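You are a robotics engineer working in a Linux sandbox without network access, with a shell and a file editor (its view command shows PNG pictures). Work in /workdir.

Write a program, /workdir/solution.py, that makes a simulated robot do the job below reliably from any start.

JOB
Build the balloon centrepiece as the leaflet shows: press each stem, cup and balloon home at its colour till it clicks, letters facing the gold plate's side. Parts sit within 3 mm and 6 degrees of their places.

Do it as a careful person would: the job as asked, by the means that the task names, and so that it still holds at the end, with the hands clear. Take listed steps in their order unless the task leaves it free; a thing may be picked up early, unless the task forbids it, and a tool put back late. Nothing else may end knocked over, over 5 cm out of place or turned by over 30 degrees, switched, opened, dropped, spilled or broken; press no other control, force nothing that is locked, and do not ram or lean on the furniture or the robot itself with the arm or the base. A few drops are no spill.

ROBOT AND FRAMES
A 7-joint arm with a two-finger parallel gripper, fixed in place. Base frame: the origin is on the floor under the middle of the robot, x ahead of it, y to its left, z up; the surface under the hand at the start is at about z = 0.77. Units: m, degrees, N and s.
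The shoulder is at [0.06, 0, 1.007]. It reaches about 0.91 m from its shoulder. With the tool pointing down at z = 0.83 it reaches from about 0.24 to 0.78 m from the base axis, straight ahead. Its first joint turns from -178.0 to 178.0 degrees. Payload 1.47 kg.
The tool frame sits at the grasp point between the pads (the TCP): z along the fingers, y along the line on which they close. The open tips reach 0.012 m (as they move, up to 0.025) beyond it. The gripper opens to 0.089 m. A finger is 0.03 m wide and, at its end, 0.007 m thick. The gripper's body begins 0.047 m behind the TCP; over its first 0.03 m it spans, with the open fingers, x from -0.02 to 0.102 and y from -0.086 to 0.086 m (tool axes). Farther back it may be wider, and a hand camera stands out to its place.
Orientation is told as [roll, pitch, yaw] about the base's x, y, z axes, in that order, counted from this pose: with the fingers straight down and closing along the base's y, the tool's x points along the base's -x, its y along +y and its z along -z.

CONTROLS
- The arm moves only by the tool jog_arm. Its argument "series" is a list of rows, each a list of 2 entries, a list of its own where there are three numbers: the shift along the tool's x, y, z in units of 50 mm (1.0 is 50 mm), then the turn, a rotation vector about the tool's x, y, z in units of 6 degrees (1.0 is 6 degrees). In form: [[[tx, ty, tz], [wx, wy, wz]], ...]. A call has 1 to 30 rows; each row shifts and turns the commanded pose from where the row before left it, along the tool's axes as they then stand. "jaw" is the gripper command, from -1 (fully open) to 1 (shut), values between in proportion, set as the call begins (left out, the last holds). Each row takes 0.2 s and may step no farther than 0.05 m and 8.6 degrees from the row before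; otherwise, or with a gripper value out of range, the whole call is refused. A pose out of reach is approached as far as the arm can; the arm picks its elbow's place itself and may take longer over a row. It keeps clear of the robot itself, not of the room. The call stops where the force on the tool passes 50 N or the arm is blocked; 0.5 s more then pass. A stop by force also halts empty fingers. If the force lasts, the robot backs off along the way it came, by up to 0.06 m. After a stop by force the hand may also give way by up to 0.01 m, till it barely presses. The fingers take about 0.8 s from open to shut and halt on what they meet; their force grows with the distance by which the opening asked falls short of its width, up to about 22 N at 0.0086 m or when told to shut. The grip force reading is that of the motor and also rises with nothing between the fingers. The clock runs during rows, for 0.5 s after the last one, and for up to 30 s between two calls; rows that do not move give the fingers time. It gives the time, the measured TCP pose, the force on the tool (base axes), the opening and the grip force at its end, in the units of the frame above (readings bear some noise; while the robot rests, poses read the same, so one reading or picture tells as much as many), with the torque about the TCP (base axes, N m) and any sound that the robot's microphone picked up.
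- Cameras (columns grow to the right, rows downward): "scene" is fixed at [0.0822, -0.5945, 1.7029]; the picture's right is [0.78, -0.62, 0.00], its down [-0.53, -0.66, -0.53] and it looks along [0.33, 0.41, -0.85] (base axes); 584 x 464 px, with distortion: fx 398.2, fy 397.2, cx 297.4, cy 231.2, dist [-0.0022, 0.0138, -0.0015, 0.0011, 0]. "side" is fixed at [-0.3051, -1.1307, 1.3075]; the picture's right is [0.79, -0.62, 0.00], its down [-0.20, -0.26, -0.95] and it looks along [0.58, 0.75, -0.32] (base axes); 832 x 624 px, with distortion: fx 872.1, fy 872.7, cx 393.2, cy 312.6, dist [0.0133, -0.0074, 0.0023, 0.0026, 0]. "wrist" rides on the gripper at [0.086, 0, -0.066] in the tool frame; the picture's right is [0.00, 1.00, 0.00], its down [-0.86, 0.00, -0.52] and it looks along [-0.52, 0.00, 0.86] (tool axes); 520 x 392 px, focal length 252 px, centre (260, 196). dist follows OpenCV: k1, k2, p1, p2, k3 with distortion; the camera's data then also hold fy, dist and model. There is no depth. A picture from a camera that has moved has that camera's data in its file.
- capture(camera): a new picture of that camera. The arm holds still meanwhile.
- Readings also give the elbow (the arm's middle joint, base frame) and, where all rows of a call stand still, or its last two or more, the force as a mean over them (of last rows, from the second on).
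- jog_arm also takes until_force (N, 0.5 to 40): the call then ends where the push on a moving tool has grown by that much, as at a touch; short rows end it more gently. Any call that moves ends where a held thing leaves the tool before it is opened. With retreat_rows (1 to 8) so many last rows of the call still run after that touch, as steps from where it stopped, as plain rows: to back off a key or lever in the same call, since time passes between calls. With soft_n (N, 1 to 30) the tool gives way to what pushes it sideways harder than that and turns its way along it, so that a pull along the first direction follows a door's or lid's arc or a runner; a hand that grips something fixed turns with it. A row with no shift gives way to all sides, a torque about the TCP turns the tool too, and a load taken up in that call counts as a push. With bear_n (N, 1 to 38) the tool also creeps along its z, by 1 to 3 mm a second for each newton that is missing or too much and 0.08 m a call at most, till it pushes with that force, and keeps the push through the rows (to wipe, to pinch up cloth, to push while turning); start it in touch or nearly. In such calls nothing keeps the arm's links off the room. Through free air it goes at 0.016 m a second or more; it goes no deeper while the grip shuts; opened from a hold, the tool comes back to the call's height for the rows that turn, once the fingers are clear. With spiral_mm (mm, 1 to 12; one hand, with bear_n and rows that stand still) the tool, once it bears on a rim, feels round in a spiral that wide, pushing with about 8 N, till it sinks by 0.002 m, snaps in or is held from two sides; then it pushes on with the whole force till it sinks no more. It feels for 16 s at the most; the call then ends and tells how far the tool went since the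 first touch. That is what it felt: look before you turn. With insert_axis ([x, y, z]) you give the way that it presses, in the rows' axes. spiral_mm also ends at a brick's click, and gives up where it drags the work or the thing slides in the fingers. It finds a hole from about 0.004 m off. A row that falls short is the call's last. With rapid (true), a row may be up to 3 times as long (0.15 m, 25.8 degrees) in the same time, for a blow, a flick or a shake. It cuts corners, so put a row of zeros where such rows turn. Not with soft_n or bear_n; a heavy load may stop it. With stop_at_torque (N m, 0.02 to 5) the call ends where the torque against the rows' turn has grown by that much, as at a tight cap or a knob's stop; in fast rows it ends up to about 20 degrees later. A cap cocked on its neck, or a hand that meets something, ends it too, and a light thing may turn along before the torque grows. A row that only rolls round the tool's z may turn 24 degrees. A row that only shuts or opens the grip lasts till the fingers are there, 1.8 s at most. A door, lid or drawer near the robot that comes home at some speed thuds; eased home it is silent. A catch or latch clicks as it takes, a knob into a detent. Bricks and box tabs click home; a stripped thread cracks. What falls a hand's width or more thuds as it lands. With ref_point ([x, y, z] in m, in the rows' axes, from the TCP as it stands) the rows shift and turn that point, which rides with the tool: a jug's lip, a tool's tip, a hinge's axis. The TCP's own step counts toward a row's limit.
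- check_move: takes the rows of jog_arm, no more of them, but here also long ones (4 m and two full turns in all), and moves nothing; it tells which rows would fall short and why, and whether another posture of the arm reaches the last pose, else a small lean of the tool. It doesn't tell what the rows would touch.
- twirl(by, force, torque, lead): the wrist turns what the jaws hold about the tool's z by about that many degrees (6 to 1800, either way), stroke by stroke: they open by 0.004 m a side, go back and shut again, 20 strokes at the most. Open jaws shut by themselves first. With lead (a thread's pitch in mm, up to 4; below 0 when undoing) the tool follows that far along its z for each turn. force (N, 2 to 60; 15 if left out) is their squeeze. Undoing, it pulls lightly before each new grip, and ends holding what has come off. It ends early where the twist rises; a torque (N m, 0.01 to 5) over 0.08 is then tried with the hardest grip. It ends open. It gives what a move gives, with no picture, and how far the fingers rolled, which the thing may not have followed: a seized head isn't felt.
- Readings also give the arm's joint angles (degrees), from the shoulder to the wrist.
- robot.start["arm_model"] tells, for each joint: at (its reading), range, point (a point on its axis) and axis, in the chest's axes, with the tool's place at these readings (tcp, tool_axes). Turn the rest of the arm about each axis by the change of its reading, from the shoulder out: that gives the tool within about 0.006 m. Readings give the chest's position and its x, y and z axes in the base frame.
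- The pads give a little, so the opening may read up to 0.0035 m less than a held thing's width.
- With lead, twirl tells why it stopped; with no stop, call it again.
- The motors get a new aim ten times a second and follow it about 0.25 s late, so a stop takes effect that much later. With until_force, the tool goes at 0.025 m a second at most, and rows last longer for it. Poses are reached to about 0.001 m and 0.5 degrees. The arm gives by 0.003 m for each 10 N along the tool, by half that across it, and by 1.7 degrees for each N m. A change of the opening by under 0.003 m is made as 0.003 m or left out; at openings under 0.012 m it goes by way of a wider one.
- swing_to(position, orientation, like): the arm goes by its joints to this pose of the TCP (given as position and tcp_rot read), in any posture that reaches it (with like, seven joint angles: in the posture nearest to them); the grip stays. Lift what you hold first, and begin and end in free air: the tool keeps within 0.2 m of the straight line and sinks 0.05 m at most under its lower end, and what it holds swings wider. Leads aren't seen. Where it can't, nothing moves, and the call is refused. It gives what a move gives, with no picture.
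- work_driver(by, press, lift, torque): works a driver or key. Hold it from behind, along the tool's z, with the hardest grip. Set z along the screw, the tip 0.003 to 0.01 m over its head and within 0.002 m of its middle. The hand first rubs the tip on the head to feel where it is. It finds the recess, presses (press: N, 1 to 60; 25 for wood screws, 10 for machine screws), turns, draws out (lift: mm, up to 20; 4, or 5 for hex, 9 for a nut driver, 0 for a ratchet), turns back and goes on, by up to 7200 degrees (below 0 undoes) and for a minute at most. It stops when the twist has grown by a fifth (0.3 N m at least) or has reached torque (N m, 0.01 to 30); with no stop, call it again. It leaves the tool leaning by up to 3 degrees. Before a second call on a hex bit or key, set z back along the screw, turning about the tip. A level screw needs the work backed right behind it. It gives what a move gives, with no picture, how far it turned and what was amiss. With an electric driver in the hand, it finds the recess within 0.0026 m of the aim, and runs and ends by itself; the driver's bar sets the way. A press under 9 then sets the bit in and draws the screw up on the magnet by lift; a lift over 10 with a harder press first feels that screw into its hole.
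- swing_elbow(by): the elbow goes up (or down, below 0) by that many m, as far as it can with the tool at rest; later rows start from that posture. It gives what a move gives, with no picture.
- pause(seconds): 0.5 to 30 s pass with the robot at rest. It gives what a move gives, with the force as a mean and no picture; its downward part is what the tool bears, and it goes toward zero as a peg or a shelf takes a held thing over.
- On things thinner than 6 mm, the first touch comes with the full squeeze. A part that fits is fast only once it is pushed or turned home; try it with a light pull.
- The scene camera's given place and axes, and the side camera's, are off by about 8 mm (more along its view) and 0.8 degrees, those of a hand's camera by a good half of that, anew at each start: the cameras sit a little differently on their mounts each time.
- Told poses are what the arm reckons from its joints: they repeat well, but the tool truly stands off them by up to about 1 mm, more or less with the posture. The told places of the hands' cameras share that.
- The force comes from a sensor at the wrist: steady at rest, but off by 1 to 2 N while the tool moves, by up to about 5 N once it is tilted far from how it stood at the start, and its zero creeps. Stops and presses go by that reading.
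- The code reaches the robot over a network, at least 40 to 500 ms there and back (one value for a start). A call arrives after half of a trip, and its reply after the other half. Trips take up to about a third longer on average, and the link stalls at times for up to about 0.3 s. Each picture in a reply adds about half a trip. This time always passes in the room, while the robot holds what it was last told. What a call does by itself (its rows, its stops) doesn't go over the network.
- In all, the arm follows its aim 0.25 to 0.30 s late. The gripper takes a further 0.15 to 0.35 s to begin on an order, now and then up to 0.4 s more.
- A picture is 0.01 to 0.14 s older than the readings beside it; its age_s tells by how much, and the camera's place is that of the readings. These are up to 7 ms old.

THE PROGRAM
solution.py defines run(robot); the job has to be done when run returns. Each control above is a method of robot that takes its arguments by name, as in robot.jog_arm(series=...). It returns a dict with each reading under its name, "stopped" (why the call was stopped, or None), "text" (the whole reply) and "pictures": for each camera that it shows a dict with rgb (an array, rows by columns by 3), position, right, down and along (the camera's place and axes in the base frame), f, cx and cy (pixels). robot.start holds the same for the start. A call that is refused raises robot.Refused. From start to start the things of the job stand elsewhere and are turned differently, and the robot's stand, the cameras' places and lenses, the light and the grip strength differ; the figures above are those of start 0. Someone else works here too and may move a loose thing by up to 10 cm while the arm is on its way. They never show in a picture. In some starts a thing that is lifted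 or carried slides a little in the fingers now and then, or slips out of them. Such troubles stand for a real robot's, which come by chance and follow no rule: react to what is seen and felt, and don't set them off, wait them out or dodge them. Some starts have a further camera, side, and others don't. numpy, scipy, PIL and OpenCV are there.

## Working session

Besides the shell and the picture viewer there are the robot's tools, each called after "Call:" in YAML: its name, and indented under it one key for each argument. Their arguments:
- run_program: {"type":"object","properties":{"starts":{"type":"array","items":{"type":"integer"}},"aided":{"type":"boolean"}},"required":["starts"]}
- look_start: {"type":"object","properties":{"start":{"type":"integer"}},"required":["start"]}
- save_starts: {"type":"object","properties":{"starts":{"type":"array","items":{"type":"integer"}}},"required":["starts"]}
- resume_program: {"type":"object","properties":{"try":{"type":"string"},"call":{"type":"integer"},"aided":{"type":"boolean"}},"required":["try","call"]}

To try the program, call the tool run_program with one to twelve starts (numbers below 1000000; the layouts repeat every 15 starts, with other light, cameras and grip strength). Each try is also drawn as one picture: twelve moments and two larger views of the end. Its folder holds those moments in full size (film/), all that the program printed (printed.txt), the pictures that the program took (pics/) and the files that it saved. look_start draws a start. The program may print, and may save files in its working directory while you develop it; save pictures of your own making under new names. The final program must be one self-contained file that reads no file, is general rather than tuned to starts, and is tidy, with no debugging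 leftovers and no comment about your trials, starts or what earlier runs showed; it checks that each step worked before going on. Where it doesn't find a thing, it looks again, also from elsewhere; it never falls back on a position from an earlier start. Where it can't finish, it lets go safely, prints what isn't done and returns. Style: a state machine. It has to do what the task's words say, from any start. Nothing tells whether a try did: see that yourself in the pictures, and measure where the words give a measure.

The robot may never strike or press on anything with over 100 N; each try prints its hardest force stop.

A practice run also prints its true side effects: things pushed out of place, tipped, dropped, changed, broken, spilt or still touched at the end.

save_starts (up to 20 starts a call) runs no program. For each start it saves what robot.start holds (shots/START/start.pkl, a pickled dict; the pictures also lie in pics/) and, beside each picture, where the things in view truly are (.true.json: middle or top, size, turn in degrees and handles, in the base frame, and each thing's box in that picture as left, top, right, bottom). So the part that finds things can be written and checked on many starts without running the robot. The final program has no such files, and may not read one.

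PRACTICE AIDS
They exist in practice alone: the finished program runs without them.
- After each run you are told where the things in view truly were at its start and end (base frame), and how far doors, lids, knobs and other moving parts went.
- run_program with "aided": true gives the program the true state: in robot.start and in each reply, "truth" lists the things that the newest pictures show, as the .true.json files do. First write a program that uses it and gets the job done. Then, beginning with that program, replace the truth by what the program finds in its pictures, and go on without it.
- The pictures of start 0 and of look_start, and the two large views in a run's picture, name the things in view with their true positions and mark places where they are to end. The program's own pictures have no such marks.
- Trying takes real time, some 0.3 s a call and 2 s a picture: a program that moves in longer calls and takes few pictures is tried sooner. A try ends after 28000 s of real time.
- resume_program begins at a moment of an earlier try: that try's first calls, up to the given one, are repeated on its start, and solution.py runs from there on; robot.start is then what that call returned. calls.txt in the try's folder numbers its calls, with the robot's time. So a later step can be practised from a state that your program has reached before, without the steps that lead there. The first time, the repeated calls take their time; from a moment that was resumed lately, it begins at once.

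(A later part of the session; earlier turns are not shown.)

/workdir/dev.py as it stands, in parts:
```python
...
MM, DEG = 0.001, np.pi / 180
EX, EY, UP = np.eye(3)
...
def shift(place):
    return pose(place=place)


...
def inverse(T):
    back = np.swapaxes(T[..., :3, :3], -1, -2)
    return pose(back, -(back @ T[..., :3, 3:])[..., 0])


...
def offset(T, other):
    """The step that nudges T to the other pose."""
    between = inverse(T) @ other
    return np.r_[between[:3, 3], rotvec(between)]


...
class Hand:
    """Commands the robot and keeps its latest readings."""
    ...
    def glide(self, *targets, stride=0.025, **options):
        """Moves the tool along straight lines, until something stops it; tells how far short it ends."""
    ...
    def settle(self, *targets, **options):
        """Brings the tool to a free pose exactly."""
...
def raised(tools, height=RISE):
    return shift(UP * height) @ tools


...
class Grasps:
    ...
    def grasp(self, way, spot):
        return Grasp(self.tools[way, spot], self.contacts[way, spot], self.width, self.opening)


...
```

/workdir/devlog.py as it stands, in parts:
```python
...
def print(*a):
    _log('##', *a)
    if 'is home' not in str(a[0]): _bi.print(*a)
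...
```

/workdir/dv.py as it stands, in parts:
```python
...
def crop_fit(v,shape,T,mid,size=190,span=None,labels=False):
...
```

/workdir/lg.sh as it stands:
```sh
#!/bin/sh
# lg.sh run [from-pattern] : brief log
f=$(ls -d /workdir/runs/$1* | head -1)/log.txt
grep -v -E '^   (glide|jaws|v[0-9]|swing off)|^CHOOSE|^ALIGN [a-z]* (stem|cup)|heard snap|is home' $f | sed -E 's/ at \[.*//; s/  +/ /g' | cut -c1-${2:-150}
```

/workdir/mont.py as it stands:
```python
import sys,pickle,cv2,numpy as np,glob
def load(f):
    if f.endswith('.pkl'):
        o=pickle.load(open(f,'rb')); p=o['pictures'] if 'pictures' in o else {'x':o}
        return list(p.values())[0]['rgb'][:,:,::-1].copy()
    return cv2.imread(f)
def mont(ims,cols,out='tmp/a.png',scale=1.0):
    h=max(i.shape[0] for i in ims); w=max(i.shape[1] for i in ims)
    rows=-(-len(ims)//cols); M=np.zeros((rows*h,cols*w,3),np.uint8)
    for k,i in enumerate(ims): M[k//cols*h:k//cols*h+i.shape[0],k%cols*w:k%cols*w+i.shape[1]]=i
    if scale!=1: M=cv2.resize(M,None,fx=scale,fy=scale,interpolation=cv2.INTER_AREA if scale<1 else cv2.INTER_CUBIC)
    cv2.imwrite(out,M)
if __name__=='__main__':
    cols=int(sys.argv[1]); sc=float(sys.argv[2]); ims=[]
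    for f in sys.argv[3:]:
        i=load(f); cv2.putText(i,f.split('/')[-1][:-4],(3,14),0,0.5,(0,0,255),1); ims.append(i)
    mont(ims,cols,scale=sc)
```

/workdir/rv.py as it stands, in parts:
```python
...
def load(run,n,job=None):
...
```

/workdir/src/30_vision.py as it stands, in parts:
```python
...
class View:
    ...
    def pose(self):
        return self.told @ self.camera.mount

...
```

Call:
run_program:
  starts: [2,3,4,5]
  aided: true

```text
start 2: the program crashed; ended at 72 s after 48 calls; force stops 0; side effects: none; picture: runs/016_start2/film.png
truly, at the start (base frame, m): balloon weight middle [0.658, 0.016, 0.787], turned -76.0 degrees; pink balloon stem middle [0.622, 0.404, 0.785], turned 168.0 degrees; orange balloon stem middle [0.657, 0.27, 0.831], turned -90.0 degrees; teal balloon stem middle [0.657, 0.43, 0.853], turned -90.0 degrees; purple balloon stem middle [0.657, 0.35, 0.831], turned -90.0 degrees; blue balloon stem middle [0.605, 0.275, 0.785], turned -141.0 degrees; pink balloon cup middle [0.532, 0.308, 0.788], turned 157.0 degrees; orange balloon cup middle [0.549, 0.447, 0.786], turned -16.0 degrees; teal balloon cup middle [0.565, 0.216, 0.78], turned -90.0 degrees; purple balloon cup middle [0.522, 0.388, 0.785], turned -152.0 degrees; blue balloon cup middle [0.567, 0.35, 0.796], turned -90.0 degrees; pink foil balloon middle [0.689, -0.243, 0.832], turned -89.0 degrees; orange foil balloon middle [0.506, -0.348, 0.832], turned -89.0 degrees; teal foil balloon middle [0.824, -0.389, 0.788], turned 15.0 degrees; purple foil balloon middle [0.505, -0.248, 0.832], turned -89.0 degrees; blue foil balloon middle [0.655, -0.254, 0.821], turned -62.0 degrees
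truly, at the end (base frame, m): balloon weight middle [0.658, 0.016, 0.787], turned -76.0 degrees; pink balloon stem middle [0.622, 0.404, 0.785], turned 168.0 degrees; orange balloon stem middle [0.657, 0.27, 0.831], turned -90.0 degrees; teal balloon stem middle [0.657, 0.43, 0.853], turned -90.0 degrees; purple balloon stem middle [0.657, 0.35, 0.831], turned -90.0 degrees; blue balloon stem middle [0.605, 0.275, 0.785], turned -141.0 degrees; pink balloon cup middle [0.532, 0.308, 0.788], turned 157.0 degrees; orange balloon cup middle [0.549, 0.447, 0.786], turned -16.0 degrees; teal balloon cup middle [0.565, 0.216, 0.78], turned -90.0 degrees; purple balloon cup middle [0.522, 0.388, 0.785], turned -152.0 degrees; blue balloon cup middle [0.567, 0.35, 0.796], turned -90.0 degrees; pink foil balloon middle [0.689, -0.243, 0.832], turned -89.0 degrees; orange foil balloon middle [0.506, -0.348, 0.832], turned -89.0 degrees; teal foil balloon middle [0.824, -0.389, 0.788], turned 15.0 degrees; purple foil balloon middle [0.505, -0.248, 0.832], turned -89.0 degrees; blue foil balloon middle [0.655, -0.254, 0.821], turned -62.0 degrees
Traceback (most recent call last):
  File "solution.py", line 1984, in run
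    Job(robot).run()
    ~~~~~~~~~~~~~~^^
  File "solution.py", line 1759, in run
    state = getattr(self, state.name.lower())() if count != MOST_STATES else State.GIVE_UP
            ~~~~~~~~~~~~~~~~~~~~~~~~~~~~~~~~~^^
  File "solution.py", line 2054, in g
    try: r = f(self)
             ~^^^^^^
  File "solution.py", line 1823, in find
    self.search_near(place, max(0.7 - 0.04 * tried, 0.6))
    ~~~~~~~~~~~~~~~~^^^^^^^^^^^^^^^^^^^^^^^^^^^^^^^^^^^^^
  File "solution.py", line 1634, in search_near
    self.recheck(part, views)
    ~~~~~~~~~~~~^^^^^^^^^^^^^
  File "solution.py", line 2004, in g
    r = f(self, *a, **k); after(self, r, *a, **k); return r
  File "solution.py", line 1612, in recheck
    T, covariance, share = resting(part, part.pose, part.covariance + spread(1.5 * MM, 3 * DEG), views, self.room)
                           ~~~~~~~^^^^^^^^^^^^^^^^^^^^^^^^^^^^^^^^^^^^^^^^^^^^^^^^^^^^^^^^^^^^^^^^^^^^^^^^^^^^^^^^
  File "solution.py", line 851, in resting
    T, covariance, share = fit(part.shape, T, covariance, views, 4 * MM, (1, 1, 0.6, 0.3, 0, 0))
                           ~~~^^^^^^^^^^^^^^^^^^^^^^^^^^^^^^^^^^^^^^^^^^^^^^^^^^^^^^^^^^^^^^^^^^
  File "solution.py", line 2028, in fit
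    r = _fit(*a, **k); _S['share'] = r[2]; _S.setdefault('shares', []).append(round(float(r[2]), 2)); return r
  File "solution.py", line 461, in fit
    H, g, counts = (sum(column) for column in zip(*(equations(shape, T, view, reach) for view in views)))
    ^^^^^^^^^^^^
ValueError: not enough values to unpack (expected 3, got 0)

start 3: the program crashed; ended at 156 s after 95 calls; force stops 0; side effects: none; picture: runs/016_start3/film.png
truly, at the start (base frame, m): balloon weight middle [0.494, -0.024, 0.787], turned -88.0 degrees; pink balloon stem middle [0.488, 0.382, 0.777], turned 32.0 degrees; orange balloon stem middle [0.491, 0.263, 0.831], turned -67.0 degrees; teal balloon stem middle [0.427, 0.41, 0.853], turned -67.0 degrees; purple balloon stem middle [0.459, 0.336, 0.831], turned -67.0 degrees; blue balloon stem middle [0.449, 0.249, 0.785], turned 147.0 degrees; pink balloon cup middle [0.392, 0.264, 0.796], turned -67.0 degrees; orange balloon cup middle [0.301, 0.387, 0.785], turned 178.0 degrees; teal balloon cup middle [0.408, 0.227, 0.796], turned -67.0 degrees; purple balloon cup middle [0.361, 0.337, 0.796], turned -67.0 degrees; blue balloon cup middle [0.376, 0.301, 0.796], turned -67.0 degrees; pink foil balloon middle [0.485, -0.273, 0.832], turned -88.0 degrees; orange foil balloon middle [0.342, -0.455, 0.788], turned -38.0 degrees; teal foil balloon middle [0.582, -0.362, 0.788], turned 5.0 degrees; purple foil balloon middle [0.354, -0.347, 0.8], turned 41.0 degrees; blue foil balloon middle [0.489, -0.436, 0.793], turned 158.0 degrees
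truly, at the end (base frame, m): balloon weight middle [0.494, -0.024, 0.787], turned -88.0 degrees; pink balloon stem middle [0.488, 0.382, 0.777], turned 32.0 degrees; orange balloon stem middle [0.491, 0.263, 0.831], turned -67.0 degrees; teal balloon stem middle [0.427, 0.41, 0.853], turned -67.0 degrees; purple balloon stem middle [0.459, 0.336, 0.831], turned -67.0 degrees; blue balloon stem middle [0.449, 0.249, 0.785], turned 147.0 degrees; pink balloon cup middle [0.392, 0.264, 0.796], turned -67.0 degrees; orange balloon cup middle [0.301, 0.387, 0.785], turned 178.0 degrees; teal balloon cup middle [0.408, 0.227, 0.796], turned -67.0 degrees; purple balloon cup middle [0.361, 0.337, 0.796], turned -67.0 degrees; blue balloon cup middle [0.376, 0.301, 0.796], turned -67.0 degrees; pink foil balloon middle [0.485, -0.273, 0.832], turned -88.0 degrees; orange foil balloon middle [0.342, -0.455, 0.788], turned -38.0 degrees; teal foil balloon middle [0.582, -0.362, 0.788], turned 5.0 degrees; purple foil balloon middle [0.354, -0.347, 0.8], turned 41.0 degrees; blue foil balloon middle [0.489, -0.436, 0.793], turned 158.0 degrees
survey: the weight has moved
Traceback (most recent call last):
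  File "solution.py", line 1984, in run
    Job(robot).run()
    ~~~~~~~~~~~~~~^^
  File "solution.py", line 1759, in run
    state = getattr(self, state.name.lower())() if count != MOST_STATES else State.GIVE_UP
            ~~~~~~~~~~~~~~~~~~~~~~~~~~~~~~~~~^^
  File "solution.py", line 2054, in g
    try: r = f(self)
             ~^^^^^^
  File "solution.py", line 1823, in find
    self.search_near(place, max(0.7 - 0.04 * tried, 0.6))
    ~~~~~~~~~~~~~~~~^^^^^^^^^^^^^^^^^^^^^^^^^^^^^^^^^^^^^
  File "solution.py", line 1634, in search_near
    self.recheck(part, views)
    ~~~~~~~~~~~~^^^^^^^^^^^^^
  File "solution.py", line 2004, in g
    r = f(self, *a, **k); after(self, r, *a, **k); return r
  File "solution.py", line 1612, in recheck
    T, covariance, share = resting(part, part.pose, part.covariance + spread(1.5 * MM, 3 * DEG), views, self.room)
                           ~~~~~~~^^^^^^^^^^^^^^^^^^^^^^^^^^^^^^^^^^^^^^^^^^^^^^^^^^^^^^^^^^^^^^^^^^^^^^^^^^^^^^^^
  File "solution.py", line 851, in resting
    T, covariance, share = fit(part.shape, T, covariance, views, 4 * MM, (1, 1, 0.6, 0.3, 0, 0))
                           ~~~^^^^^^^^^^^^^^^^^^^^^^^^^^^^^^^^^^^^^^^^^^^^^^^^^^^^^^^^^^^^^^^^^^
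  File "solution.py", line 2028, in fit
    r = _fit(*a, **k); _S['share'] = r[2]; _S.setdefault('shares', []).append(round(float(r[2]), 2)); return r
  File "solution.py", line 461, in fit
    H, g, counts = (sum(column) for column in zip(*(equations(shape, T, view, reach) for view in views)))
    ^^^^^^^^^^^^
ValueError: not enough values to unpack (expected 3, got 0)

start 4: the program ran to its end; ended at 1624 s after 758 calls; force stops 0; side effects: none; picture: runs/016_start4/film.png
truly, at the start (base frame, m): balloon weight middle [0.606, -0.106, 0.787], turned -93.0 degrees; pink balloon stem middle [0.643, 0.273, 0.777], turned 0.0 degrees; orange balloon stem middle [0.603, 0.131, 0.831], turned -86.0 degrees; teal balloon stem middle [0.592, 0.29, 0.853], turned -86.0 degrees; purple balloon stem middle [0.597, 0.211, 0.831], turned -86.0 degrees; blue balloon stem middle [0.569, 0.17, 0.785], turned 13.0 degrees; pink balloon cup middle [0.51, 0.165, 0.796], turned -86.0 degrees; orange balloon cup middle [0.478, 0.304, 0.787], turned 167.0 degrees; teal balloon cup middle [0.513, 0.125, 0.796], turned -86.0 degrees; purple balloon cup middle [0.505, 0.244, 0.796], turned -86.0 degrees; blue balloon cup middle [0.508, 0.205, 0.796], turned -86.0 degrees; pink foil balloon middle [0.647, -0.39, 0.832], turned -90.0 degrees; orange foil balloon middle [0.511, -0.551, 0.792], turned -20.0 degrees; teal foil balloon middle [0.601, -0.55, 0.793], turned -1.0 degrees; purple foil balloon middle [0.526, -0.436, 0.828], turned -105.0 degrees; blue foil balloon middle [0.562, -0.441, 0.832], turned -96.0 degrees
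truly, at the end (base frame, m): balloon weight middle [0.606, -0.106, 0.787], turned -93.0 degrees; pink balloon stem middle [0.614, 0.05, 0.817], turned -14.0 degrees; orange balloon stem middle [0.61, -0.028, 0.839], turned -110.0 degrees; teal balloon stem middle [0.606, -0.106, 0.862], turned -122.0 degrees; purple balloon stem middle [0.602, -0.184, 0.839], turned -122.0 degrees; blue balloon stem middle [0.598, -0.262, 0.817], turned -152.0 degrees; pink balloon cup middle [0.614, 0.05, 0.85], turned -103.0 degrees; orange balloon cup middle [0.61, -0.028, 0.895], turned 105.0 degrees; teal balloon cup middle [0.606, -0.106, 0.94], turned -109.0 degrees; purple balloon cup middle [0.602, -0.184, 0.895], turned -153.0 degrees; blue balloon cup middle [0.598, -0.262, 0.85], turned -143.0 degrees; pink foil balloon middle [0.614, 0.05, 0.902], turned 85.0 degrees; orange foil balloon middle [0.61, -0.028, 0.947], turned 87.0 degrees; teal foil balloon middle [0.606, -0.106, 0.992], turned 86.0 degrees; purple foil balloon middle [0.602, -0.184, 0.947], turned 87.0 degrees; blue foil balloon middle [0.598, -0.262, 0.902], turned -94.0 degrees
survey: the weight has moved
choose: the hand cannot get at the blue stem
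The centrepiece is built.

start 5: the program crashed; ended at 91 s after 48 calls; force stops 0; side effects: none; picture: runs/016_start5/film.png
truly, at the start (base frame, m): balloon weight middle [0.656, 0.09, 0.787], turned -86.0 degrees; pink balloon stem middle [0.552, 0.452, 0.785], turned -2.0 degrees; orange balloon stem middle [0.618, 0.36, 0.831], turned -74.0 degrees; teal balloon stem middle [0.574, 0.514, 0.853], turned -74.0 degrees; purple balloon stem middle [0.596, 0.437, 0.831], turned -74.0 degrees; blue balloon stem middle [0.556, 0.403, 0.785], turned -58.0 degrees; pink balloon cup middle [0.52, 0.374, 0.796], turned -74.0 degrees; orange balloon cup middle [0.487, 0.489, 0.796], turned -74.0 degrees; teal balloon cup middle [0.545, 0.288, 0.78], turned -80.0 degrees; purple balloon cup middle [0.498, 0.451, 0.796], turned -74.0 degrees; blue balloon cup middle [0.509, 0.412, 0.796], turned -74.0 degrees; pink foil balloon middle [0.724, -0.316, 0.788], turned -24.0 degrees; orange foil balloon middle [0.464, -0.357, 0.791], turned 58.0 degrees; teal foil balloon middle [0.591, -0.352, 0.792], turned 4.0 degrees; purple foil balloon middle [0.511, -0.16, 0.805], turned -134.0 degrees; blue foil balloon middle [0.557, -0.24, 0.832], turned -90.0 degrees
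truly, at the end (base frame, m): balloon weight middle [0.656, 0.09, 0.787], turned -86.0 degrees; pink balloon stem middle [0.552, 0.452, 0.785], turned -2.0 degrees; orange balloon stem middle [0.618, 0.36, 0.831], turned -74.0 degrees; teal balloon stem middle [0.574, 0.514, 0.853], turned -74.0 degrees; purple balloon stem middle [0.596, 0.437, 0.831], turned -74.0 degrees; blue balloon stem middle [0.556, 0.403, 0.785], turned -58.0 degrees; pink balloon cup middle [0.52, 0.374, 0.796], turned -74.0 degrees; orange balloon cup middle [0.487, 0.489, 0.796], turned -74.0 degrees; teal balloon cup middle [0.545, 0.288, 0.78], turned -80.0 degrees; purple balloon cup middle [0.498, 0.451, 0.796], turned -74.0 degrees; blue balloon cup middle [0.509, 0.412, 0.796], turned -74.0 degrees; pink foil balloon middle [0.724, -0.316, 0.788], turned -24.0 degrees; orange foil balloon middle [0.464, -0.357, 0.791], turned 58.0 degrees; teal foil balloon middle [0.591, -0.352, 0.792], turned 4.0 degrees; purple foil balloon middle [0.511, -0.16, 0.805], turned -134.0 degrees; blue foil balloon middle [0.557, -0.24, 0.832], turned -90.0 degrees
Traceback (most recent call last):
  File "solution.py", line 1984, in run
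    Job(robot).run()
    ~~~~~~~~~~~~~~^^
  File "solution.py", line 1759, in run
    state = getattr(self, state.name.lower())() if count != MOST_STATES else State.GIVE_UP
            ~~~~~~~~~~~~~~~~~~~~~~~~~~~~~~~~~^^
  File "solution.py", line 2054, in g
    try: r = f(self)
             ~^^^^^^
  File "solution.py", line 1823, in find
    self.search_near(place, max(0.7 - 0.04 * tried, 0.6))
    ~~~~~~~~~~~~~~~~^^^^^^^^^^^^^^^^^^^^^^^^^^^^^^^^^^^^^
  File "solution.py", line 1634, in search_near
    self.recheck(part, views)
    ~~~~~~~~~~~~^^^^^^^^^^^^^
  File "solution.py", line 2004, in g
    r = f(self, *a, **k); after(self, r, *a, **k); return r
  File "solution.py", line 1612, in recheck
    T, covariance, share = resting(part, part.pose, part.covariance + spread(1.5 * MM, 3 * DEG), views, self.room)
                           ~~~~~~~^^^^^^^^^^^^^^^^^^^^^^^^^^^^^^^^^^^^^^^^^^^^^^^^^^^^^^^^^^^^^^^^^^^^^^^^^^^^^^^^
  File "solution.py", line 851, in resting
    T, covariance, share = fit(part.shape, T, covariance, views, 4 * MM, (1, 1, 0.6, 0.3, 0, 0))
                           ~~~^^^^^^^^^^^^^^^^^^^^^^^^^^^^^^^^^^^^^^^^^^^^^^^^^^^^^^^^^^^^^^^^^^
  File "solution.py", line 2028, in fit
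    r = _fit(*a, **k); _S['share'] = r[2]; _S.setdefault('shares', []).append(round(float(r[2]), 2)); return r
  File "solution.py", line 461, in fit
    H, g, counts = (sum(column) for column in zip(*(equations(shape, T, view, reach) for view in views)))
    ^^^^^^^^^^^^
ValueError: not enough values to unpack (expected 3, got 0)
```

```bash
cd /workdir; for s in 2 3 5; do ./lg.sh 016_start$s 130 | grep -v "^ File\|^Trace\|^ [~^]" | head -26; done; ./lg.sh 016_start4 130 | head -40
```

```text
SURVEY t0 cpu0
 weight True share 0.62
 found pink stem 0.81 [622.4 405.2 785.6] err[0.4 1.2 0.6] tilt 96.9/94
 found orange stem 0.94 [657.7 270.7 830.1] err[ 0.7 0.7 -0.9] tilt 0.2/0
 found teal stem 0.89 [657.6 430.6 852.5] err[ 0.6 0.6 -0.5] tilt 0.2/0
 found purple stem 0.94 [657.6 350.8 830.1] err[ 0.6 0.8 -0.9] tilt 0.1/0
 found blue stem 0.96 [605.5 275.3 784.3] err[ 0.5 0.3 -0.7] tilt 93.8/94
 found pink cup 0.87 [532.2 291.2 791.6] err[0.7 1. 0.9] tilt 81.5/81
 found orange cup 0.88 [554.8 465.5 786.3] err[1. 1.1 0.2] tilt 89.8/90
 found teal cup 0.85 [548.5 210.2 783.6] err[0.2 0.6 1.3] tilt 82.6/81
 found purple cup 0.92 [536.7 397.3 791.1] err[ 0.2 0.7 -0.3] tilt 69.2/68
 found blue cup 0.78 [567.6 350.7 813.6] err[ 0.6 0.7 -0.4] tilt 0.1/0
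 found pink balloon 0.75 [ 691.3 -240.5 844.2] err[1.8 2.2 0.2] tilt 3.0/8
 found orange balloon 0.71 [ 506.7 -347.5 843.6] err[ 0.6 0.5 -0.4] tilt 0.2/0
 found teal balloon 0.85 [ 827.1 -400. 788. ] err[0.1 0.6 0.1] tilt 90.7/90
 found purple balloon 0.81 [ 505.4 -248.4 843.5] err[ 0.3 -0.4 -0.5] tilt 0.5/0
 found blue balloon 0.82 [ 656.2 -265.2 819. ] err[0.1 0.4 0.9] tilt 104.2/105
 mount [-4.9 1.5 -3.5 -0.6 0. -0.1] table 0.7695 bounds [ 407.5 995. -430. 555. ] 6
FIND pink balloon t72 cpu20
 try: r = f(self)
 self.search_near(place, max(0.7 - 0.04 * tried, 0.6))
 self.recheck(part, views)
 r = f(self, *a, **k); after(self, r, *a, **k); return r
 T, covariance, share = resting(part, part.pose, part.covariance + spread(1.5 * MM, 3 * DEG), views, self.room)
 T, covariance, share = fit(part.shape, T, covariance, views, 4 * MM, (1, 1, 0.6, 0.3, 0, 0))
 r = _fit(*a, **k); _S['share'] = r[2]; _S.setdefault('shares', []).append(round(float(r[2]), 2)); return r
SURVEY t0 cpu0
 weight False share 0.49
## survey: the weight has moved
RECOVER t79 cpu7
SURVEY t79 cpu7
 weight True share 0.57
 found pink stem 0.80 [488.3 382.5 776.7] err[ 0.3 0.5 -0.3] tilt 92.8/94
 found orange stem 0.87 [491.1 263. 831. ] err[0.1 0. 0. ] tilt 0.1/0
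 found teal stem 0.88 [427.4 409.6 851.4] err[ 0.4 -0.4 -1.6] tilt 0.2/0
 found purple stem 0.89 [459.1 336.4 830.5] err[ 0.1 0.4 -0.5] tilt 0.1/0
 found blue stem 0.88 [449.2 248.9 784.5] err[ 0.2 -0.1 -0.5] tilt 93.8/94
 found pink cup 0.81 [392.6 264.2 813.8] err[ 0.7 0.2 -0.2] tilt 0.2/0
 found orange cup 0.82 [302.7 405.3 783.7] err[0.2 0.4 0.2] tilt 94.7/96
 found teal cup 0.64 [409.4 226.6 813.8] err[ 1.3 -0.3 -0.2] tilt 0.5/0
 found purple cup 0.72 [361.3 336.8 813.8] err[ 0.2 -0.2 -0.2] tilt 0.3/0
 found blue cup 0.66 [377.3 300.5 813.8] err[ 1.3 -0.5 -0.2] tilt 0.1/0
 found pink balloon 0.83 [ 484.1 -273. 843.8] err[-0.9 0.1 -0.2] tilt 0.3/0
 found orange balloon 0.80 [ 335.2 -464.1 788.2] err[0.6 0.3 0.3] tilt 90.7/90
 found teal balloon 0.86 [ 582.3 -373.6 788.6] err[-0.6 0.4 0.8] tilt 91.0/90
 found purple balloon 0.83 [ 360.4 -355.9 804.2] err[0.1 0.5 0.3] tilt 71.0/71
 found blue balloon 0.82 [ 485.3 -446. 791.3] err[0.8 0.9 0.6] tilt 101.0/101
 mount [-3.6 5.8 0.1 -0.4 0. -0. ] table 0.7697 bounds [ 232.5 797.5 -480. 544.4] 6
FIND teal cup t156 cpu28
 try: r = f(self)
 self.search_near(place, max(0.7 - 0.04 * tried, 0.6))
 self.recheck(part, views)
SURVEY t0 cpu0
 weight True share 0.62
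 found pink stem 0.83 [551.8 452.3 785.1] err[-0.2 0.3 0.1] tilt 93.2/94
 found orange stem 0.85 [617.9 359.4 831.4] err[-0.1 -0.6 0.4] tilt 0.1/0
 found teal stem 0.94 [574.1 513.2 853.4] err[ 0.1 -0.8 0.4] tilt 0.3/0
 found purple stem 0.93 [596. 436.3 831.3] err[-0. -0.7 0.3] tilt 0.3/0
 found blue stem 0.84 [556.2 402.7 785.3] err[ 0.2 -0.3 0.3] tilt 94.6/94
 found pink cup 0.92 [520.3 373.5 814.5] err[ 0.4 -0.6 0.5] tilt 0.2/0
 found orange cup 0.82 [487.8 488.2 814.3] err[ 0.8 -0.7 0.3] tilt 0.1/0
 found teal cup 0.89 [527.4 283.2 784.3] err[-0.3 -0.6 1.6] tilt 81.3/81
 found purple cup 0.85 [498.8 450. 814.3] err[ 0.8 -1.1 0.3] tilt 0.2/0
 found blue cup 0.73 [510. 411.4 814.3] err[ 1. -0.6 0.3] tilt 0.2/0
 found pink balloon 0.90 [ 729.1 -305.9 789. ] err[ 0.1 -0.8 0.9] tilt 89.9/90
 found orange balloon 0.82 [ 474.5 -363.9 790.2] err[ 0.3 -0.6 -0.4] tilt 92.2/93
 found teal balloon 0.88 [ 591.5 -364.9 790.1] err[-0.3 -1.1 -0. ] tilt 98.7/98
 found purple balloon 0.88 [ 519.4 -168.7 807.6] err[ 0.1 -0.2 0.6] tilt 80.4/81
 found blue balloon 0.82 [ 556.5 -240.1 844.2] err[-0.5 -0.1 0.2] tilt 0.4/0
 mount [0.4 2.8 5.6 0.3 0.4 0. ] table 0.7702 bounds [ 360. 945. -380. 644.5] 6
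FIND blue cup t90 cpu20
 try: r = f(self)
 self.search_near(place, max(0.7 - 0.04 * tried, 0.6))
 self.recheck(part, views)
 r = f(self, *a, **k); after(self, r, *a, **k); return r
 T, covariance, share = resting(part, part.pose, part.covariance + spread(1.5 * MM, 3 * DEG), views, self.room)
 T, covariance, share = fit(part.shape, T, covariance, views, 4 * MM, (1, 1, 0.6, 0.3, 0, 0))
 r = _fit(*a, **k); _S['share'] = r[2]; _S.setdefault('shares', []).append(round(float(r[2]), 2)); return r
SURVEY t0 cpu0
 weight False share 0.50
## survey: the weight has moved
RECOVER t80 cpu7
SURVEY t80 cpu7
 weight True share 0.64
 found pink stem 0.83 [642. 273. 776.3] err[-1. -0. -0.7] tilt 94.1/94
 found orange stem 0.94 [602.3 130.8 830.4] err[-0.7 -0.2 -0.6] tilt 0.1/0
 found teal stem 0.94 [591.7 290.2 852.4] err[-0.3 0.2 -0.6] tilt 0.1/0
 found purple stem 0.97 [597.1 210.5 830. ] err[ 0.1 -0.5 -1. ] tilt 0.1/0
 found blue stem 0.96 [568.5 169.6 784.3] err[-0.5 -0.4 -0.7] tilt 94.3/94
 found pink cup 0.89 [509.9 164.5 813.7] err[-0. -0.5 -0.3] tilt 0.1/0
 found orange cup 0.90 [486.2 288.5 791.3] err[ 0.4 0.1 -0.2] tilt 75.6/76
 found teal cup 0.81 [512.6 124.9 813.5] err[-0.4 -0.2 -0.5] tilt 0.2/0
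 found purple cup 0.87 [504.7 244.2 813.6] err[-0.3 0.2 -0.4] tilt 0.2/0
 found blue cup 0.80 [507.4 204.4 813.8] err[-0.6 -0.7 -0.2] tilt 0.3/0
 found pink balloon 0.87 [ 646.3 -389.9 843.3] err[-0.7 0.1 -0.7] tilt 0.1/0
 found orange balloon 0.85 [ 506.8 -561.6 789.8] err[-0.1 0.5 -0.2] tilt 99.8/99
 found teal balloon 0.85 [ 600. -560.8 789.6] err[-0.5 0.9 -0.8] tilt 102.4/102
 found purple balloon 0.79 [ 522.3 -431.3 817.4] err[-0.9 1. 0.5] tilt 157.0/157
 found blue balloon 0.79 [ 562.7 -440.2 843.8] err[ 0.1 1. -0.2] tilt 3.1/6
 mount [ 0.3 -3.2 0.5 -0.3 -0. -0. ] table 0.7693 bounds [ 360. 945. -575. 417.1] 6
 move purple stem direct=True c0.1 w10 phi0 psi0 pick0 cam- parttilt0
PICK purple stem t155 cpu27
 recheck blue cup False 0.51 err[-0.6 -0.7 -0.2] tilt 0.3/0
 recheck purple stem True 0.97 err[-0.3 -0.9 -0.8] tilt 0.1/0
SEAT purple stem t185 cpu27
 inhand [0.41, 0.38, 0.36, 0.39, 0.02, 0.3, 0.37, 0.37, 0.3, 0.35, 0.31] shift[0. 0. 0.] turn[0. 0. 0.] before err[-1.4 -0.7 -0.2]
 weight True share 0.96
PRESS purple stem t201 cpu28
 move teal stem direct=True c0.2 w10 phi0 psi0 pick0 cam- parttilt0
PICK teal stem t216 cpu29
 recheck teal stem True 0.94 err[-0.1 0.7 -0.6] tilt 0.1/0
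SEAT teal stem t234 cpu29
 inhand [0.85] shift[-0.4 0.3 0. ] turn[0.2 0. 0. ] before err[ 0. 0.2 -0.9] tilt 0.1/0 after err[ 0.2 0.6 -0.9] tilt 0.2/0
 weight True share 0.90
PRESS teal stem t272 cpu29
 move orange stem direct=True c0.1 w10 phi0 psi0 pick0 cam- parttilt0
PICK orange stem t287 cpu31
 recheck orange stem True 0.98 err[-0.5 0.1 -0.4] tilt 0.2/0
```

```bash
cd /workdir && ./lg.sh 016_start4 175 | sed -n '41,$p' | sed -E 's/\[(0\.[0-9]*)[^]]*\] shift.*before/\1/; s/after.*//' | grep -v "weight True\|^PRESS\|recheck.*False.*err" ; ls -l --time-style=full-iso runs/016_start4/v00[1-3].pkl runs/016_start4/v1[01]0.pkl runs/016_start4/log.txt runs/016_start*/film.png | cut -c30-
```

```text
SEAT orange stem t303 cpu31
 inhand 0.69 err[0.9 1. 0.4] tilt 0.0/0 
 move pink stem direct=True c3.2 w10 phi80 psi0 pick15 cam+ parttilt95
PICK pink stem t335 cpu34
 recheck pink stem True 0.87 err[-0.3 0.2 -0.6] tilt 93.4/94
SEAT pink stem t357 cpu34
 inhand 0.29 err[-0.6 -0.8 0. ] tilt 0.2/1 
## choose: the hand cannot get at the blue stem
RECOVER blue stem t395 cpu37
 recheck blue stem True 0.88 err[-0.5 -0.5 -0.8] tilt 93.6/94
 move blue stem direct=False c4.8 w55 phi90 psi90 pick4 cam- parttilt94
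PICK blue stem t415 cpu40
 recheck blue stem True 0.94 err[ 0.3 -0.1 -0.8] tilt 93.6/94
PARK blue stem t434 cpu40
 inhand 0.86 err[ 0.2 0. -0.2] tilt 93.6/93 
 recheck blue stem True 0.91 err[ 0.1 -0. -0.7] tilt 94.2/94
 move blue stem direct=False c5.7 w10 phi90 psi0 pick4 cam+ parttilt94
PICK blue stem t465 cpu42
 recheck blue stem True 0.96 err[ 0.3 0.5 -0.6] tilt 92.7/94
PARK blue stem t490 cpu43
 inhand 0.43 err[ 0.2 -0.5 -1.2] tilt 92.7/93 
 recheck blue stem True 0.96 err[-0.2 0.4 -0.8] tilt 93.9/94
 move blue stem direct=True c2.0 w10 phi80 psi0 pick14 cam+ parttilt94
PICK blue stem t518 cpu46
 recheck blue stem True 0.94 err[-0.5 0.9 -0.6] tilt 92.5/94
SEAT blue stem t538 cpu46
 inhand 0.3 err[-0.1 -0.5 -0.2] tilt 0.2/2 
 move blue cup direct=True c0.6 w28 phi0 psi0 pick0 cam- parttilt0
PICK blue cup t578 cpu47
 recheck blue cup True 0.68 err[-0.1 -1.2 -0.6] tilt 0.0/0
SEAT blue cup t598 cpu47
 inhand 0.65 err[-0.6 -0.3 -1. ] tilt 0.2/0 
 move teal cup direct=True c0.6 w28 phi0 psi0 pick0 cam- parttilt0
PICK teal cup t638 cpu49
 recheck teal cup True 0.83 err[-0.2 -0.8 -0.6] tilt 0.0/0
SEAT teal cup t657 cpu49
 inhand 0.72 err[-0.6 -0.2 -1.1] tilt 0.1/0 
 move pink cup direct=True c0.6 w28 phi0 psi0 pick0 cam- parttilt0
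PICK pink cup t686 cpu50
 recheck pink cup True 0.94 err[-0.4 -0.4 -0.4] tilt 0.0/0
SEAT pink cup t706 cpu50
 inhand 0.96 err[-1.3 0.7 -0.4] tilt 0.1/0 
 inhand 0.98 err[ 0.3 0.3 -1.1] tilt 0.1/1 
 move purple cup direct=True c0.6 w28 phi0 psi0 pick0 cam- parttilt0
PICK purple cup t774 cpu52
 recheck purple cup True 0.84 err[-0.8 -0.2 -0.5] tilt 0.1/0
SEAT purple cup t792 cpu52
 inhand 0.83 err[-0.6 0.3 0.1] tilt 0.1/0 
 move orange cup direct=True c0.8 w18 phi80 psi0 pick4 cam+ parttilt76
PICK orange cup t821 cpu53
 recheck orange cup True 0.94 err[0.1 0.1 0.1] tilt 76.2/76
SEAT orange cup t840 cpu53
 inhand 0.74 err[-0.2 -0. -0.6] tilt 0.2/1 
 move pink balloon direct=True c0.1 w36 phi30 psi0 pick30 cam- parttilt0
PICK pink balloon t874 cpu55
 recheck pink balloon True 0.74 err[-0.3 0.5 -0.3] tilt 0.0/0
SEAT pink balloon t896 cpu55
 inhand 0.54 err[-1. -0.1 0.3] tilt 0.2/0 
 inhand 0.59 err[-1. -9. -9.4] tilt 0.1/25 
 inhand 0.68 err[-0.6 -5.7 -3. ] tilt 0.2/2 
 inhand 0.62 err[-1.1 -5.7 -3.8] tilt 0.1/1 
PARK pink balloon t1012 cpu56
 inhand 0.58 err[-1.5 -6.5 -4.4] tilt 0.1/1 
 recheck pink balloon False 0.05 lost
 found pink balloon 0.88 [448.3 5.3 787.4] err[-0.3 0.6 -0.7] tilt 89.7/90
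 move blue balloon direct=True c0.4 w84 phi15 psi0 pick12 cam+ parttilt3
PICK blue balloon t1047 cpu60
 recheck blue balloon True 0.77 err[-0.1 0.9 -0.1] tilt 3.1/6
SEAT blue balloon t1083 cpu61
 inhand 0.73 err[-0.1 0.1 -0.1] tilt 0.1/2 
ALIGN blue balloon t1101 cpu61
 set blue balloon 0.90 off[ 0.4 -1.2 0.5] yaw -0.7 err[-0.6 -0.4 -1. ] tilt 0.7/0
 move pink balloon direct=True c1.7 w84 phi69 psi45 pick31 cam- parttilt90
PICK pink balloon t1121 cpu62
 recheck pink balloon True 0.95 err[-0.6 0.8 -0.8] tilt 89.9/90
SEAT pink balloon t1145 cpu62
 inhand 0.64 err[ 0.5 0.2 -0.5] tilt 0.3/1 
 inhand 0.64 err[-0.8 -0.1 -1.3] tilt 0.3/2 
 inhand 0.61 err[-0.6 1.1 -1.1] tilt 0.1/2 
ALIGN pink balloon t1301 cpu63
 set pink balloon 0.78 off[-0.1 -0.5 1. ] yaw -2.4 err[-1. -0.4 -0.2] tilt 1.3/0
 move purple balloon direct=True c1.6 w84 phi104 psi-15 pick57 cam- parttilt157
PICK purple balloon t1325 cpu65
 recheck purple balloon True 0.91 err[-1.6 0.6 0.8] tilt 157.4/157
SEAT purple balloon t1344 cpu66
 inhand 0.85 err[-2.3 -0.3 0. ] tilt 0.2/2 
ALIGN purple balloon t1365 cpu66
 set purple balloon 0.91 off[-0.7 -0.5 1.3] yaw -0.3 err[-0.9 0.6 -0.3] tilt 0.9/0
 move orange balloon direct=True c3.6 w84 phi64 psi60 pick62 cam- parttilt100
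PICK orange balloon t1386 cpu67
 recheck orange balloon True 0.86 err[-0.7 -0.3 0. ] tilt 98.8/99
SEAT orange balloon t1405 cpu67
 swing REFUSED [-26.9 -19.3 0.8 136.2 -37.8 3.8 -68.6] [-25.7 21.4 -5.1 117.4 -91.9 -58.8 -59.1]
 inhand 0.67 err[-1.4 -1.4 0.6] tilt 0.1/1 
ALIGN orange balloon t1429 cpu67
 set orange balloon 0.78 off[ 0.1 0.2 -0.3] yaw -13.0 err[ 0.3 0.5 -1.8] tilt 1.5/0
 set orange balloon 0.79 off[ 0.3 -0. 1. ] yaw 0.4 err[ 0.6 0.8 -0.6] tilt 1.7/0
 move teal balloon direct=False c3.4 w84 phi133 psi15 pick33 cam+ parttilt102
PICK teal balloon t1479 cpu69
 recheck teal balloon True 0.91 err[-1.1 0.9 -1.8] tilt 102.0/102
PARK teal balloon t1500 cpu70
 inhand 0.89 err[-0.3 1.2 -1.6] tilt 102.0/101 
 recheck teal balloon True 0.87 err[-0.6 0.2 -0.4] tilt 89.4/90
 move teal balloon direct=True c1.6 w84 phi30 psi0 pick59 cam- parttilt89
PICK teal balloon t1539 cpu74
 recheck teal balloon True 0.89 err[-0.6 -0.4 -0.5] tilt 87.9/90
SEAT teal balloon t1556 cpu74
 inhand 0.67 err[ 0.8 -0.2 0.3] tilt 0.1/2 
 inhand 0.65 err[-0. 0.7 -0.2] tilt 0.2/1 
ALIGN teal balloon t1594 cpu75
 set teal balloon 0.74 off[-0. -0.7 0.7] yaw -1.3 err[-0.1 0.1 -0.9] tilt 1.0/0
INSPECT teal balloon t1612 cpu75
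 set pink balloon 0.76 off[ 0.5 -0.6 -0.5] yaw -2.3 err[-0.9 -0.4 -1.4] tilt 0.2/0
 set orange balloon 0.71 off[ 0.3 -0.7 -0.6] yaw -0.3 err[-0.6 -0.1 -1.5] tilt 0.3/0
 set teal balloon 0.77 off[ 0.4 -0.7 -0.2] yaw -1.1 err[-0.2 -0.1 -0.9] tilt 1.2/0
 set purple balloon 0.76 off[ 0. -0.6 -0.4] yaw 0.2 err[-0.2 0.2 -1.1] tilt 0.6/0
 set blue balloon 0.75 off[-0.5 -0.8 0.1] yaw 0.4 err[-0.2 0.8 -0.6] tilt 1.0/0
## The centrepiece is built.
226 1970-01-01 00:00:00.000000000 +0000 runs/016_start2/film.png
066 1970-01-01 00:00:00.000000000 +0000 runs/016_start3/film.png
093 1970-01-01 00:00:00.000000000 +0000 runs/016_start4/film.png
795 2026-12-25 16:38:10.526937968 +0000 runs/016_start4/log.txt
957 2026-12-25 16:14:48.961105680 +0000 runs/016_start4/v001.pkl
957 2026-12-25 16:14:52.587755013 +0000 runs/016_start4/v002.pkl
957 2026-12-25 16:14:57.116913974 +0000 runs/016_start4/v003.pkl
252 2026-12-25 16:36:09.400642917 +0000 runs/016_start4/v100.pkl
252 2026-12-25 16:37:49.947259754 +0000 runs/016_start4/v110.pkl
930 1970-01-01 00:00:00.000000000 +0000 runs/016_start5/film.png
```

```bash
cd /workdir && for s in 2 3 4 5; do ls -l --time-style=full-iso runs/016_start$s/v001.pkl runs/016_start$s/log.txt | awk '{print $7,$9}'; done; awk '/SEAT pink balloon/{p=1} p' runs/016_start4/log.txt | grep -v -E "glide.* 5 $|CHOOSE|swing off" | sed -E 's/  +/ /g; s/ at \[.*//; s/stopped in row/STOP/; s/: the force.*//;s/\[(0\.[0-9]*)[^]]*\] shift/\1 shift/' | cut -c1-170 | head -48;  awk '/SEAT pink balloon t1145/{p=1} p' runs/016_start4/log.txt | grep  -E "STOP|stopped|inhand|ALIGN|heard" | sed -E 's/  +/ /g; s/ at \[.*//; s/stopped in row/STOP/; s/: the force.*//;s/\[(0\.[0-9]*)[^]]*\] shift/\1 shift/' | cut -c1-170 | head -22
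```

```text
16:15:49.438896503 runs/016_start2/log.txt
16:14:20.109137526 runs/016_start2/v001.pkl
16:17:49.622900219 runs/016_start3/log.txt
16:14:56.447017403 runs/016_start3/v001.pkl
16:38:10.526937968 runs/016_start4/log.txt
16:14:48.961105680 runs/016_start4/v001.pkl
16:16:32.818897844 runs/016_start5/log.txt
16:15:02.885851150 runs/016_start5/v001.pkl
SEAT pink balloon t896 cpu55
 v073 c434
 inhand 0.54 shift[-4.1 -0.1 8.9] turn[ -0.4 -24.5 1.3] before err[-1. -0.1 0.3] tilt 0.2/0 after err[ -1.5 -13.1 -4.3] tilt 24.6/0
 weight True share 0.77
 v074 c437
 inhand 0.59 shift[ 0.7 -0.8 -2.9] turn[ 0.1 24.1 2.8] before err[-1. -9. -9.4] tilt 0.1/25 after err[-1.4 -3.1 -5.5] tilt 24.1/25
 weight True share 0.86
 v075 c440
 inhand 0.68 shift[ 0.1 -0.1 0.8] turn[-0.3 1.1 -1.7] before err[-0.6 -5.7 -3. ] tilt 0.2/2 after err[-0.8 -5.8 -3.8] tilt 1.5/2
 weight True share 0.85
 glide c441 miss[ 0.2 -0.6 0.1] F[ 1.2 1.7 -1.2] w35.7 
 glide c442 miss[-0.3 0.3 0.2] F[ 1.4 1.8 -1.3] w35.7 
 glide c443 miss[-0.1 -0.6 13.3] F[ 2.2 0.7 -0.5] w35.7 3 STOP 17
 glide c444 miss[-0.5 0.8 0.4] F[ 1.1 1.6 -1.5] w35.7 
 glide c445 miss[-0. -0.2 -0.9] F[ 1.2 1.7 -1.6] w36.1 
 glide c446 miss[-0. 0.4 0.4] F[ 0.9 1.4 -1.7] w35.7 
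 glide c447 miss[ 0.1 0.3 11.1] F[ 1.1 0.4 -0.8] w36.1 3 STOP 20
 glide c448 miss[-0.3 0.6 0.1] F[ 1.1 1.1 -0.9] w36.1 
 glide c449 miss[-0.3 0.5 0.1] F[ 1.1 1.3 -0.9] w35.7 
 glide c450 miss[ 0.1 -0.1 16.3] F[ 1.3 0. -0.6] w36.1 3 STOP 14
 glide c451 miss[-0.1 0.3 -0.6] F[ 1.2 1.3 -1.2] w35.7 
 glide c452 miss[-0.3 0.3 0.6] F[ 1. 1.1 -1.2] w35.7 
 glide c453 miss[-0.9 -0.8 13.4] F[ 0.5 0.8 -0.8] w36.1 3 STOP 16
 glide c454 miss[0.7 0.8 0.6] F[ 0.8 1.2 -1.2] w35.7 
 glide c455 miss[-0.1 -0. -0.2] F[ 0.8 1.3 -1. ] w36.1 
 glide c456 miss[ 0.1 -1.7 12.2] F[ 1.7 0. -0.8] w35.7 3 STOP 17
 glide c457 miss[-0.9 0.7 0.2] F[ 0.9 1.5 -1.1] w35.7 
 glide c458 miss[ 0.5 0.9 -0.3] F[ 0.9 1.2 -1.5] w35.7 
 glide c459 miss[-0.2 0.1 -0.3] F[ 1.1 1.4 -1.4] w36.1 
 glide c460 miss[-1. -0.9 -0.3] F[1.6 1.9 0.9] w35.7 3 
 glide c461 miss[-0.2 -1. -0.5] F[ 1.1 1.2 -1.3] w36.1 
 v076 c463
 inhand 0.62 shift[-0.2 0.3 0.3] turn[-0.5 -0.1 -0.4] before err[-1.1 -5.7 -3.8] tilt 0.1/1 after err[-0.8 -6.1 -3.9] tilt 0.2/1
 weight True share 0.84
 glide c464 miss[-0. -0.2 0.7] F[ 0.8 1.2 -1. ] w36.1 
 glide c465 miss[-0. -0.1 -0.5] F[ 0.9 1.3 -1.1] w36.1 
 glide c466 miss[ 0.2 -1. 13.2] F[ 1.4 0.4 -1. ] w35.7 3 STOP 17
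 glide c467 miss[-0.5 1.2 0.1] F[ 0.9 1.5 -1. ] w35.7 
 glide c468 miss[ 0.2 0.4 -0. ] F[ 0.9 1.3 -1.1] w36.1 
 glide c469 miss[ 0.3 -1.2 10. ] F[ 1.5 1.1 -0.5] w36.1 3 STOP 20
 glide c470 miss[-0.5 0.6 -0.3] F[ 1.1 1.3 -1.3] w36.1 
 glide c471 miss[-0.3 -0.2 0.7] F[ 1.2 1.3 -1. ] w36.1 
 glide c472 miss[-0.6 -1.2 16.4] F[ 1.8 -0.1 -0.5] w35.7 3 STOP 15
 glide c473 miss[0.4 1.6 0.1] F[ 0.9 1.8 -1.1] w35.7 
 glide c474 miss[0.2 0.2 0.3] F[ 0.8 1.6 -1.1] w36.1 
 glide c475 miss[-0.9 -0.2 14. ] F[ 0.8 0.5 -0.8] w36.1 3 STOP 17
 glide c476 miss[ 0.6 0.9 -0. ] F[ 1.4 1.1 -1.4] w36.1 
 glide c477 miss[ 0.2 -0.8 -0.2] F[ 1.1 1.4 -1.3] w35.7 
 inhand 0.64 shift[ 1.2 -0.4 -0.5] turn[-0.3 1.4 1.6] before err[ 0.5 0.2 -0.5] tilt 0.3/1 after err[-0.8 0.8 -1.4] tilt 2.3/1
 glide c552 miss[-0.4 -0.1 13.3] F[1.3 1.8 0.2] w80.7 3 STOP 18
 glide c555 miss[-1. 0.1 13.5] F[0.5 2.3 0.1] w80.7 3 STOP 17
 glide c558 miss[ 0.2 -0.2 13.5] F[1.5 1.3 0. ] w80.7 3 STOP 18
 glide c562 miss[-0.2 0.1 11.6] F[ 1.4 1.4 -0.4] w80.7 3 STOP 18
 glide c565 miss[ 0.9 0.8 13.8] F[1.2 1.9 0.5] w80.7 3 STOP 16
 glide c568 miss[-0.7 0.3 15.5] F[0.4 1.6 0. ] w80.7 3 STOP 15
 glide c571 miss[ 1.2 -0.1 13.5] F[1.9 1.5 0. ] w80.7 3 STOP 17
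 inhand 0.64 shift[ 0.2 0.3 -0.2] turn[-0.5 0.1 0.3] before err[-0.8 -0.1 -1.3] tilt 0.3/2 after err[-1. 0.3 -1.2] tilt 0.7/2
 glide c576 miss[-0.5 0.3 13.5] F[ 1.4 2.5 -0.4] w80.7 3 STOP 17
 glide c579 miss[-0.2 -0. 15.9] F[ 1.1 1.5 -0.1] w80.7 3 STOP 14
 glide c582 miss[ 0.3 -0.2 13.5] F[1.8 2. 0.3] w80.7 3 STOP 17
 glide c584 miss[-0.7 -0.4 11.5] F[ 1.2 2.2 -0.8] w80.7 3 STOP 19
 glide c588 miss[ 0.1 0.5 15.5] F[1.1 2.3 0.4] w80.7 3 STOP 15
 glide c591 miss[-0.7 0.1 17.2] F[1.2 1.5 0. ] w80.7 3 STOP 13
 glide c594 miss[ 0. 0.5 14.1] F[3.3 2.1 0.3] w80.7 3 STOP 17
 inhand 0.61 shift[-0.4 -0.3 -0.3] turn[ 0.1 -0.2 0.3] before err[-0.6 1.1 -1.1] tilt 0.1/2 after err[-0.7 0.6 -1. ] tilt 0.3/2
 glide c600 miss[-0.7 0.4 13.3] F[1.3 2.2 0.4] w80.7 3 STOP 17
 glide c604 miss[-0.2 0.1 16. ] F[1. 1.7 0.5] w80.7 3 STOP 13
 glide c607 miss[ 0.3 0.1 13.4] F[1.9 1.9 0.2] w80.7 3 STOP 16
 glide c611 miss[-0.7 -0.5 4. ] F[0.7 2.1 0.8] w80.7 3 STOP 27
ALIGN pink balloon t1301 cpu63
```

```bash
cd /workdir && grep -B1 "inhand" runs/016_start4/log.txt | grep " v" | tail -13 | tr '\n' ' '; python3 - <<'E'
from rv import *
ims=[]
for n in (73,87,94,98):
    try: j,v=load('016_start4',n); T=j.hand.pose@inverse(j.grasp.tool)
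    except Exception as e: print(n,e); continue
    ims.append(crop_fit(v,j.part.shape,T,(T@shift(UP*-0.03))[:3,3],390,0.06))
mont(ims,4)
E
```

```text
   v074 c437    v075 c440    v076 c463    v077 c483    v087 c522    v090 c550    v091 c574    v092 c597    v095 c635    v098 c661    v102 c699    v108 c731    v109 c736 94 'NoneType' object has no attribute 'tool'
```

```bash
cd /workdir && python3 - <<'E'
from rv import *
ims=[]
for n in (73,90,95,98):
    j,v=load('016_start4',n); T=j.hand.pose@inverse(j.grasp.tool)
    ims.append(crop_fit(v,j.part.shape,T,(T@shift(UP*-0.04))[:3,3],390,0.055))
mont(ims,4)
E
```

```text
(no output)
```

View /workdir/tmp/a.png

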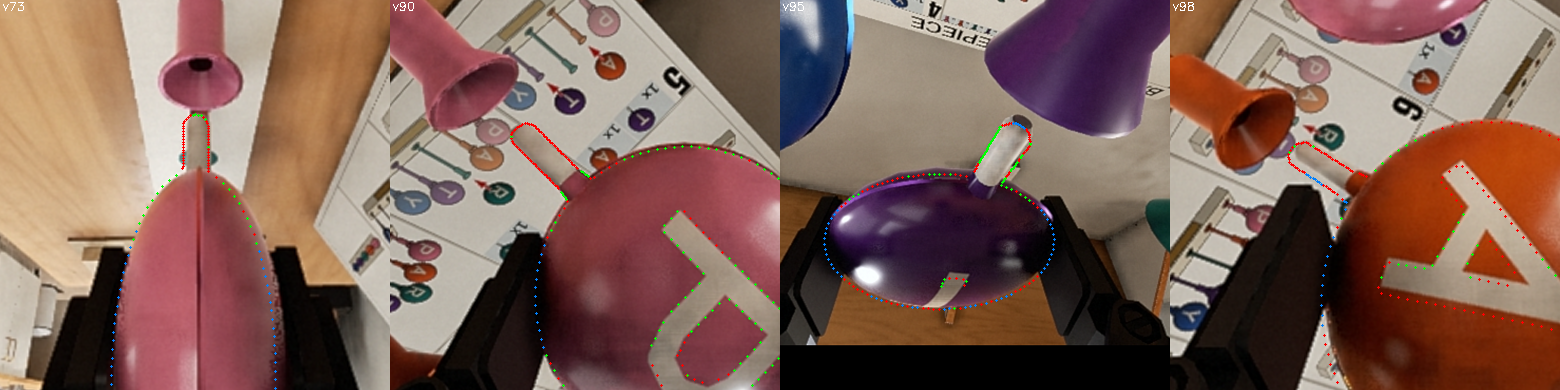

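```bash
cd /workdir && sed -n 548,553p runs/016_start4/calls.txt; cat > tmp/exp2.py <<'E'

def run(robot):
    np.set_printoptions(precision=1, suppress=True, linewidth=250)
    hand = Hand(robot)
    top = hand.pose
    print('F0', hand.force)
    for name, opts in (('plain8', dict(until_force=8)), ('soft1', dict(until_force=6, soft_n=1)), ('soft2', dict(until_force=8, soft_n=2))):
        for dx, dy in ((0, 0), (3, 0), (-3, 0), (0, 3), (0, -3)):
            above = shift(np.array([dx, dy, 0]) * MM) @ top
            hand.settle(above, stride=5 * MM)
            t0 = hand.robot.pause(seconds=0.5)['time_s']
            hand.glide(raised(above, -0.027), stride=MM, **opts)
            print(name, dx, dy, (hand.pose[:3, 3] - top[:3, 3]) * 1e3, 'rot', offset(top, hand.pose)[3:] / DEG, hand.force, (hand.stopped or '')[:40], hand.clicks)
            if hand.clicks: return
            hand.glide(raised(hand.pose, top[2, 3] - hand.pose[2, 3]), stride=3 * MM)
E
cat dev.py tmp/exp2.py > solution.py
```

```text
548 1151.3 s swing_to
549 1153.4 s swing_to
550 1153.6 s capture
551 1155.7 s jog_arm
552 1160.0 s jog_arm
553 1162.0 s jog_arm
```

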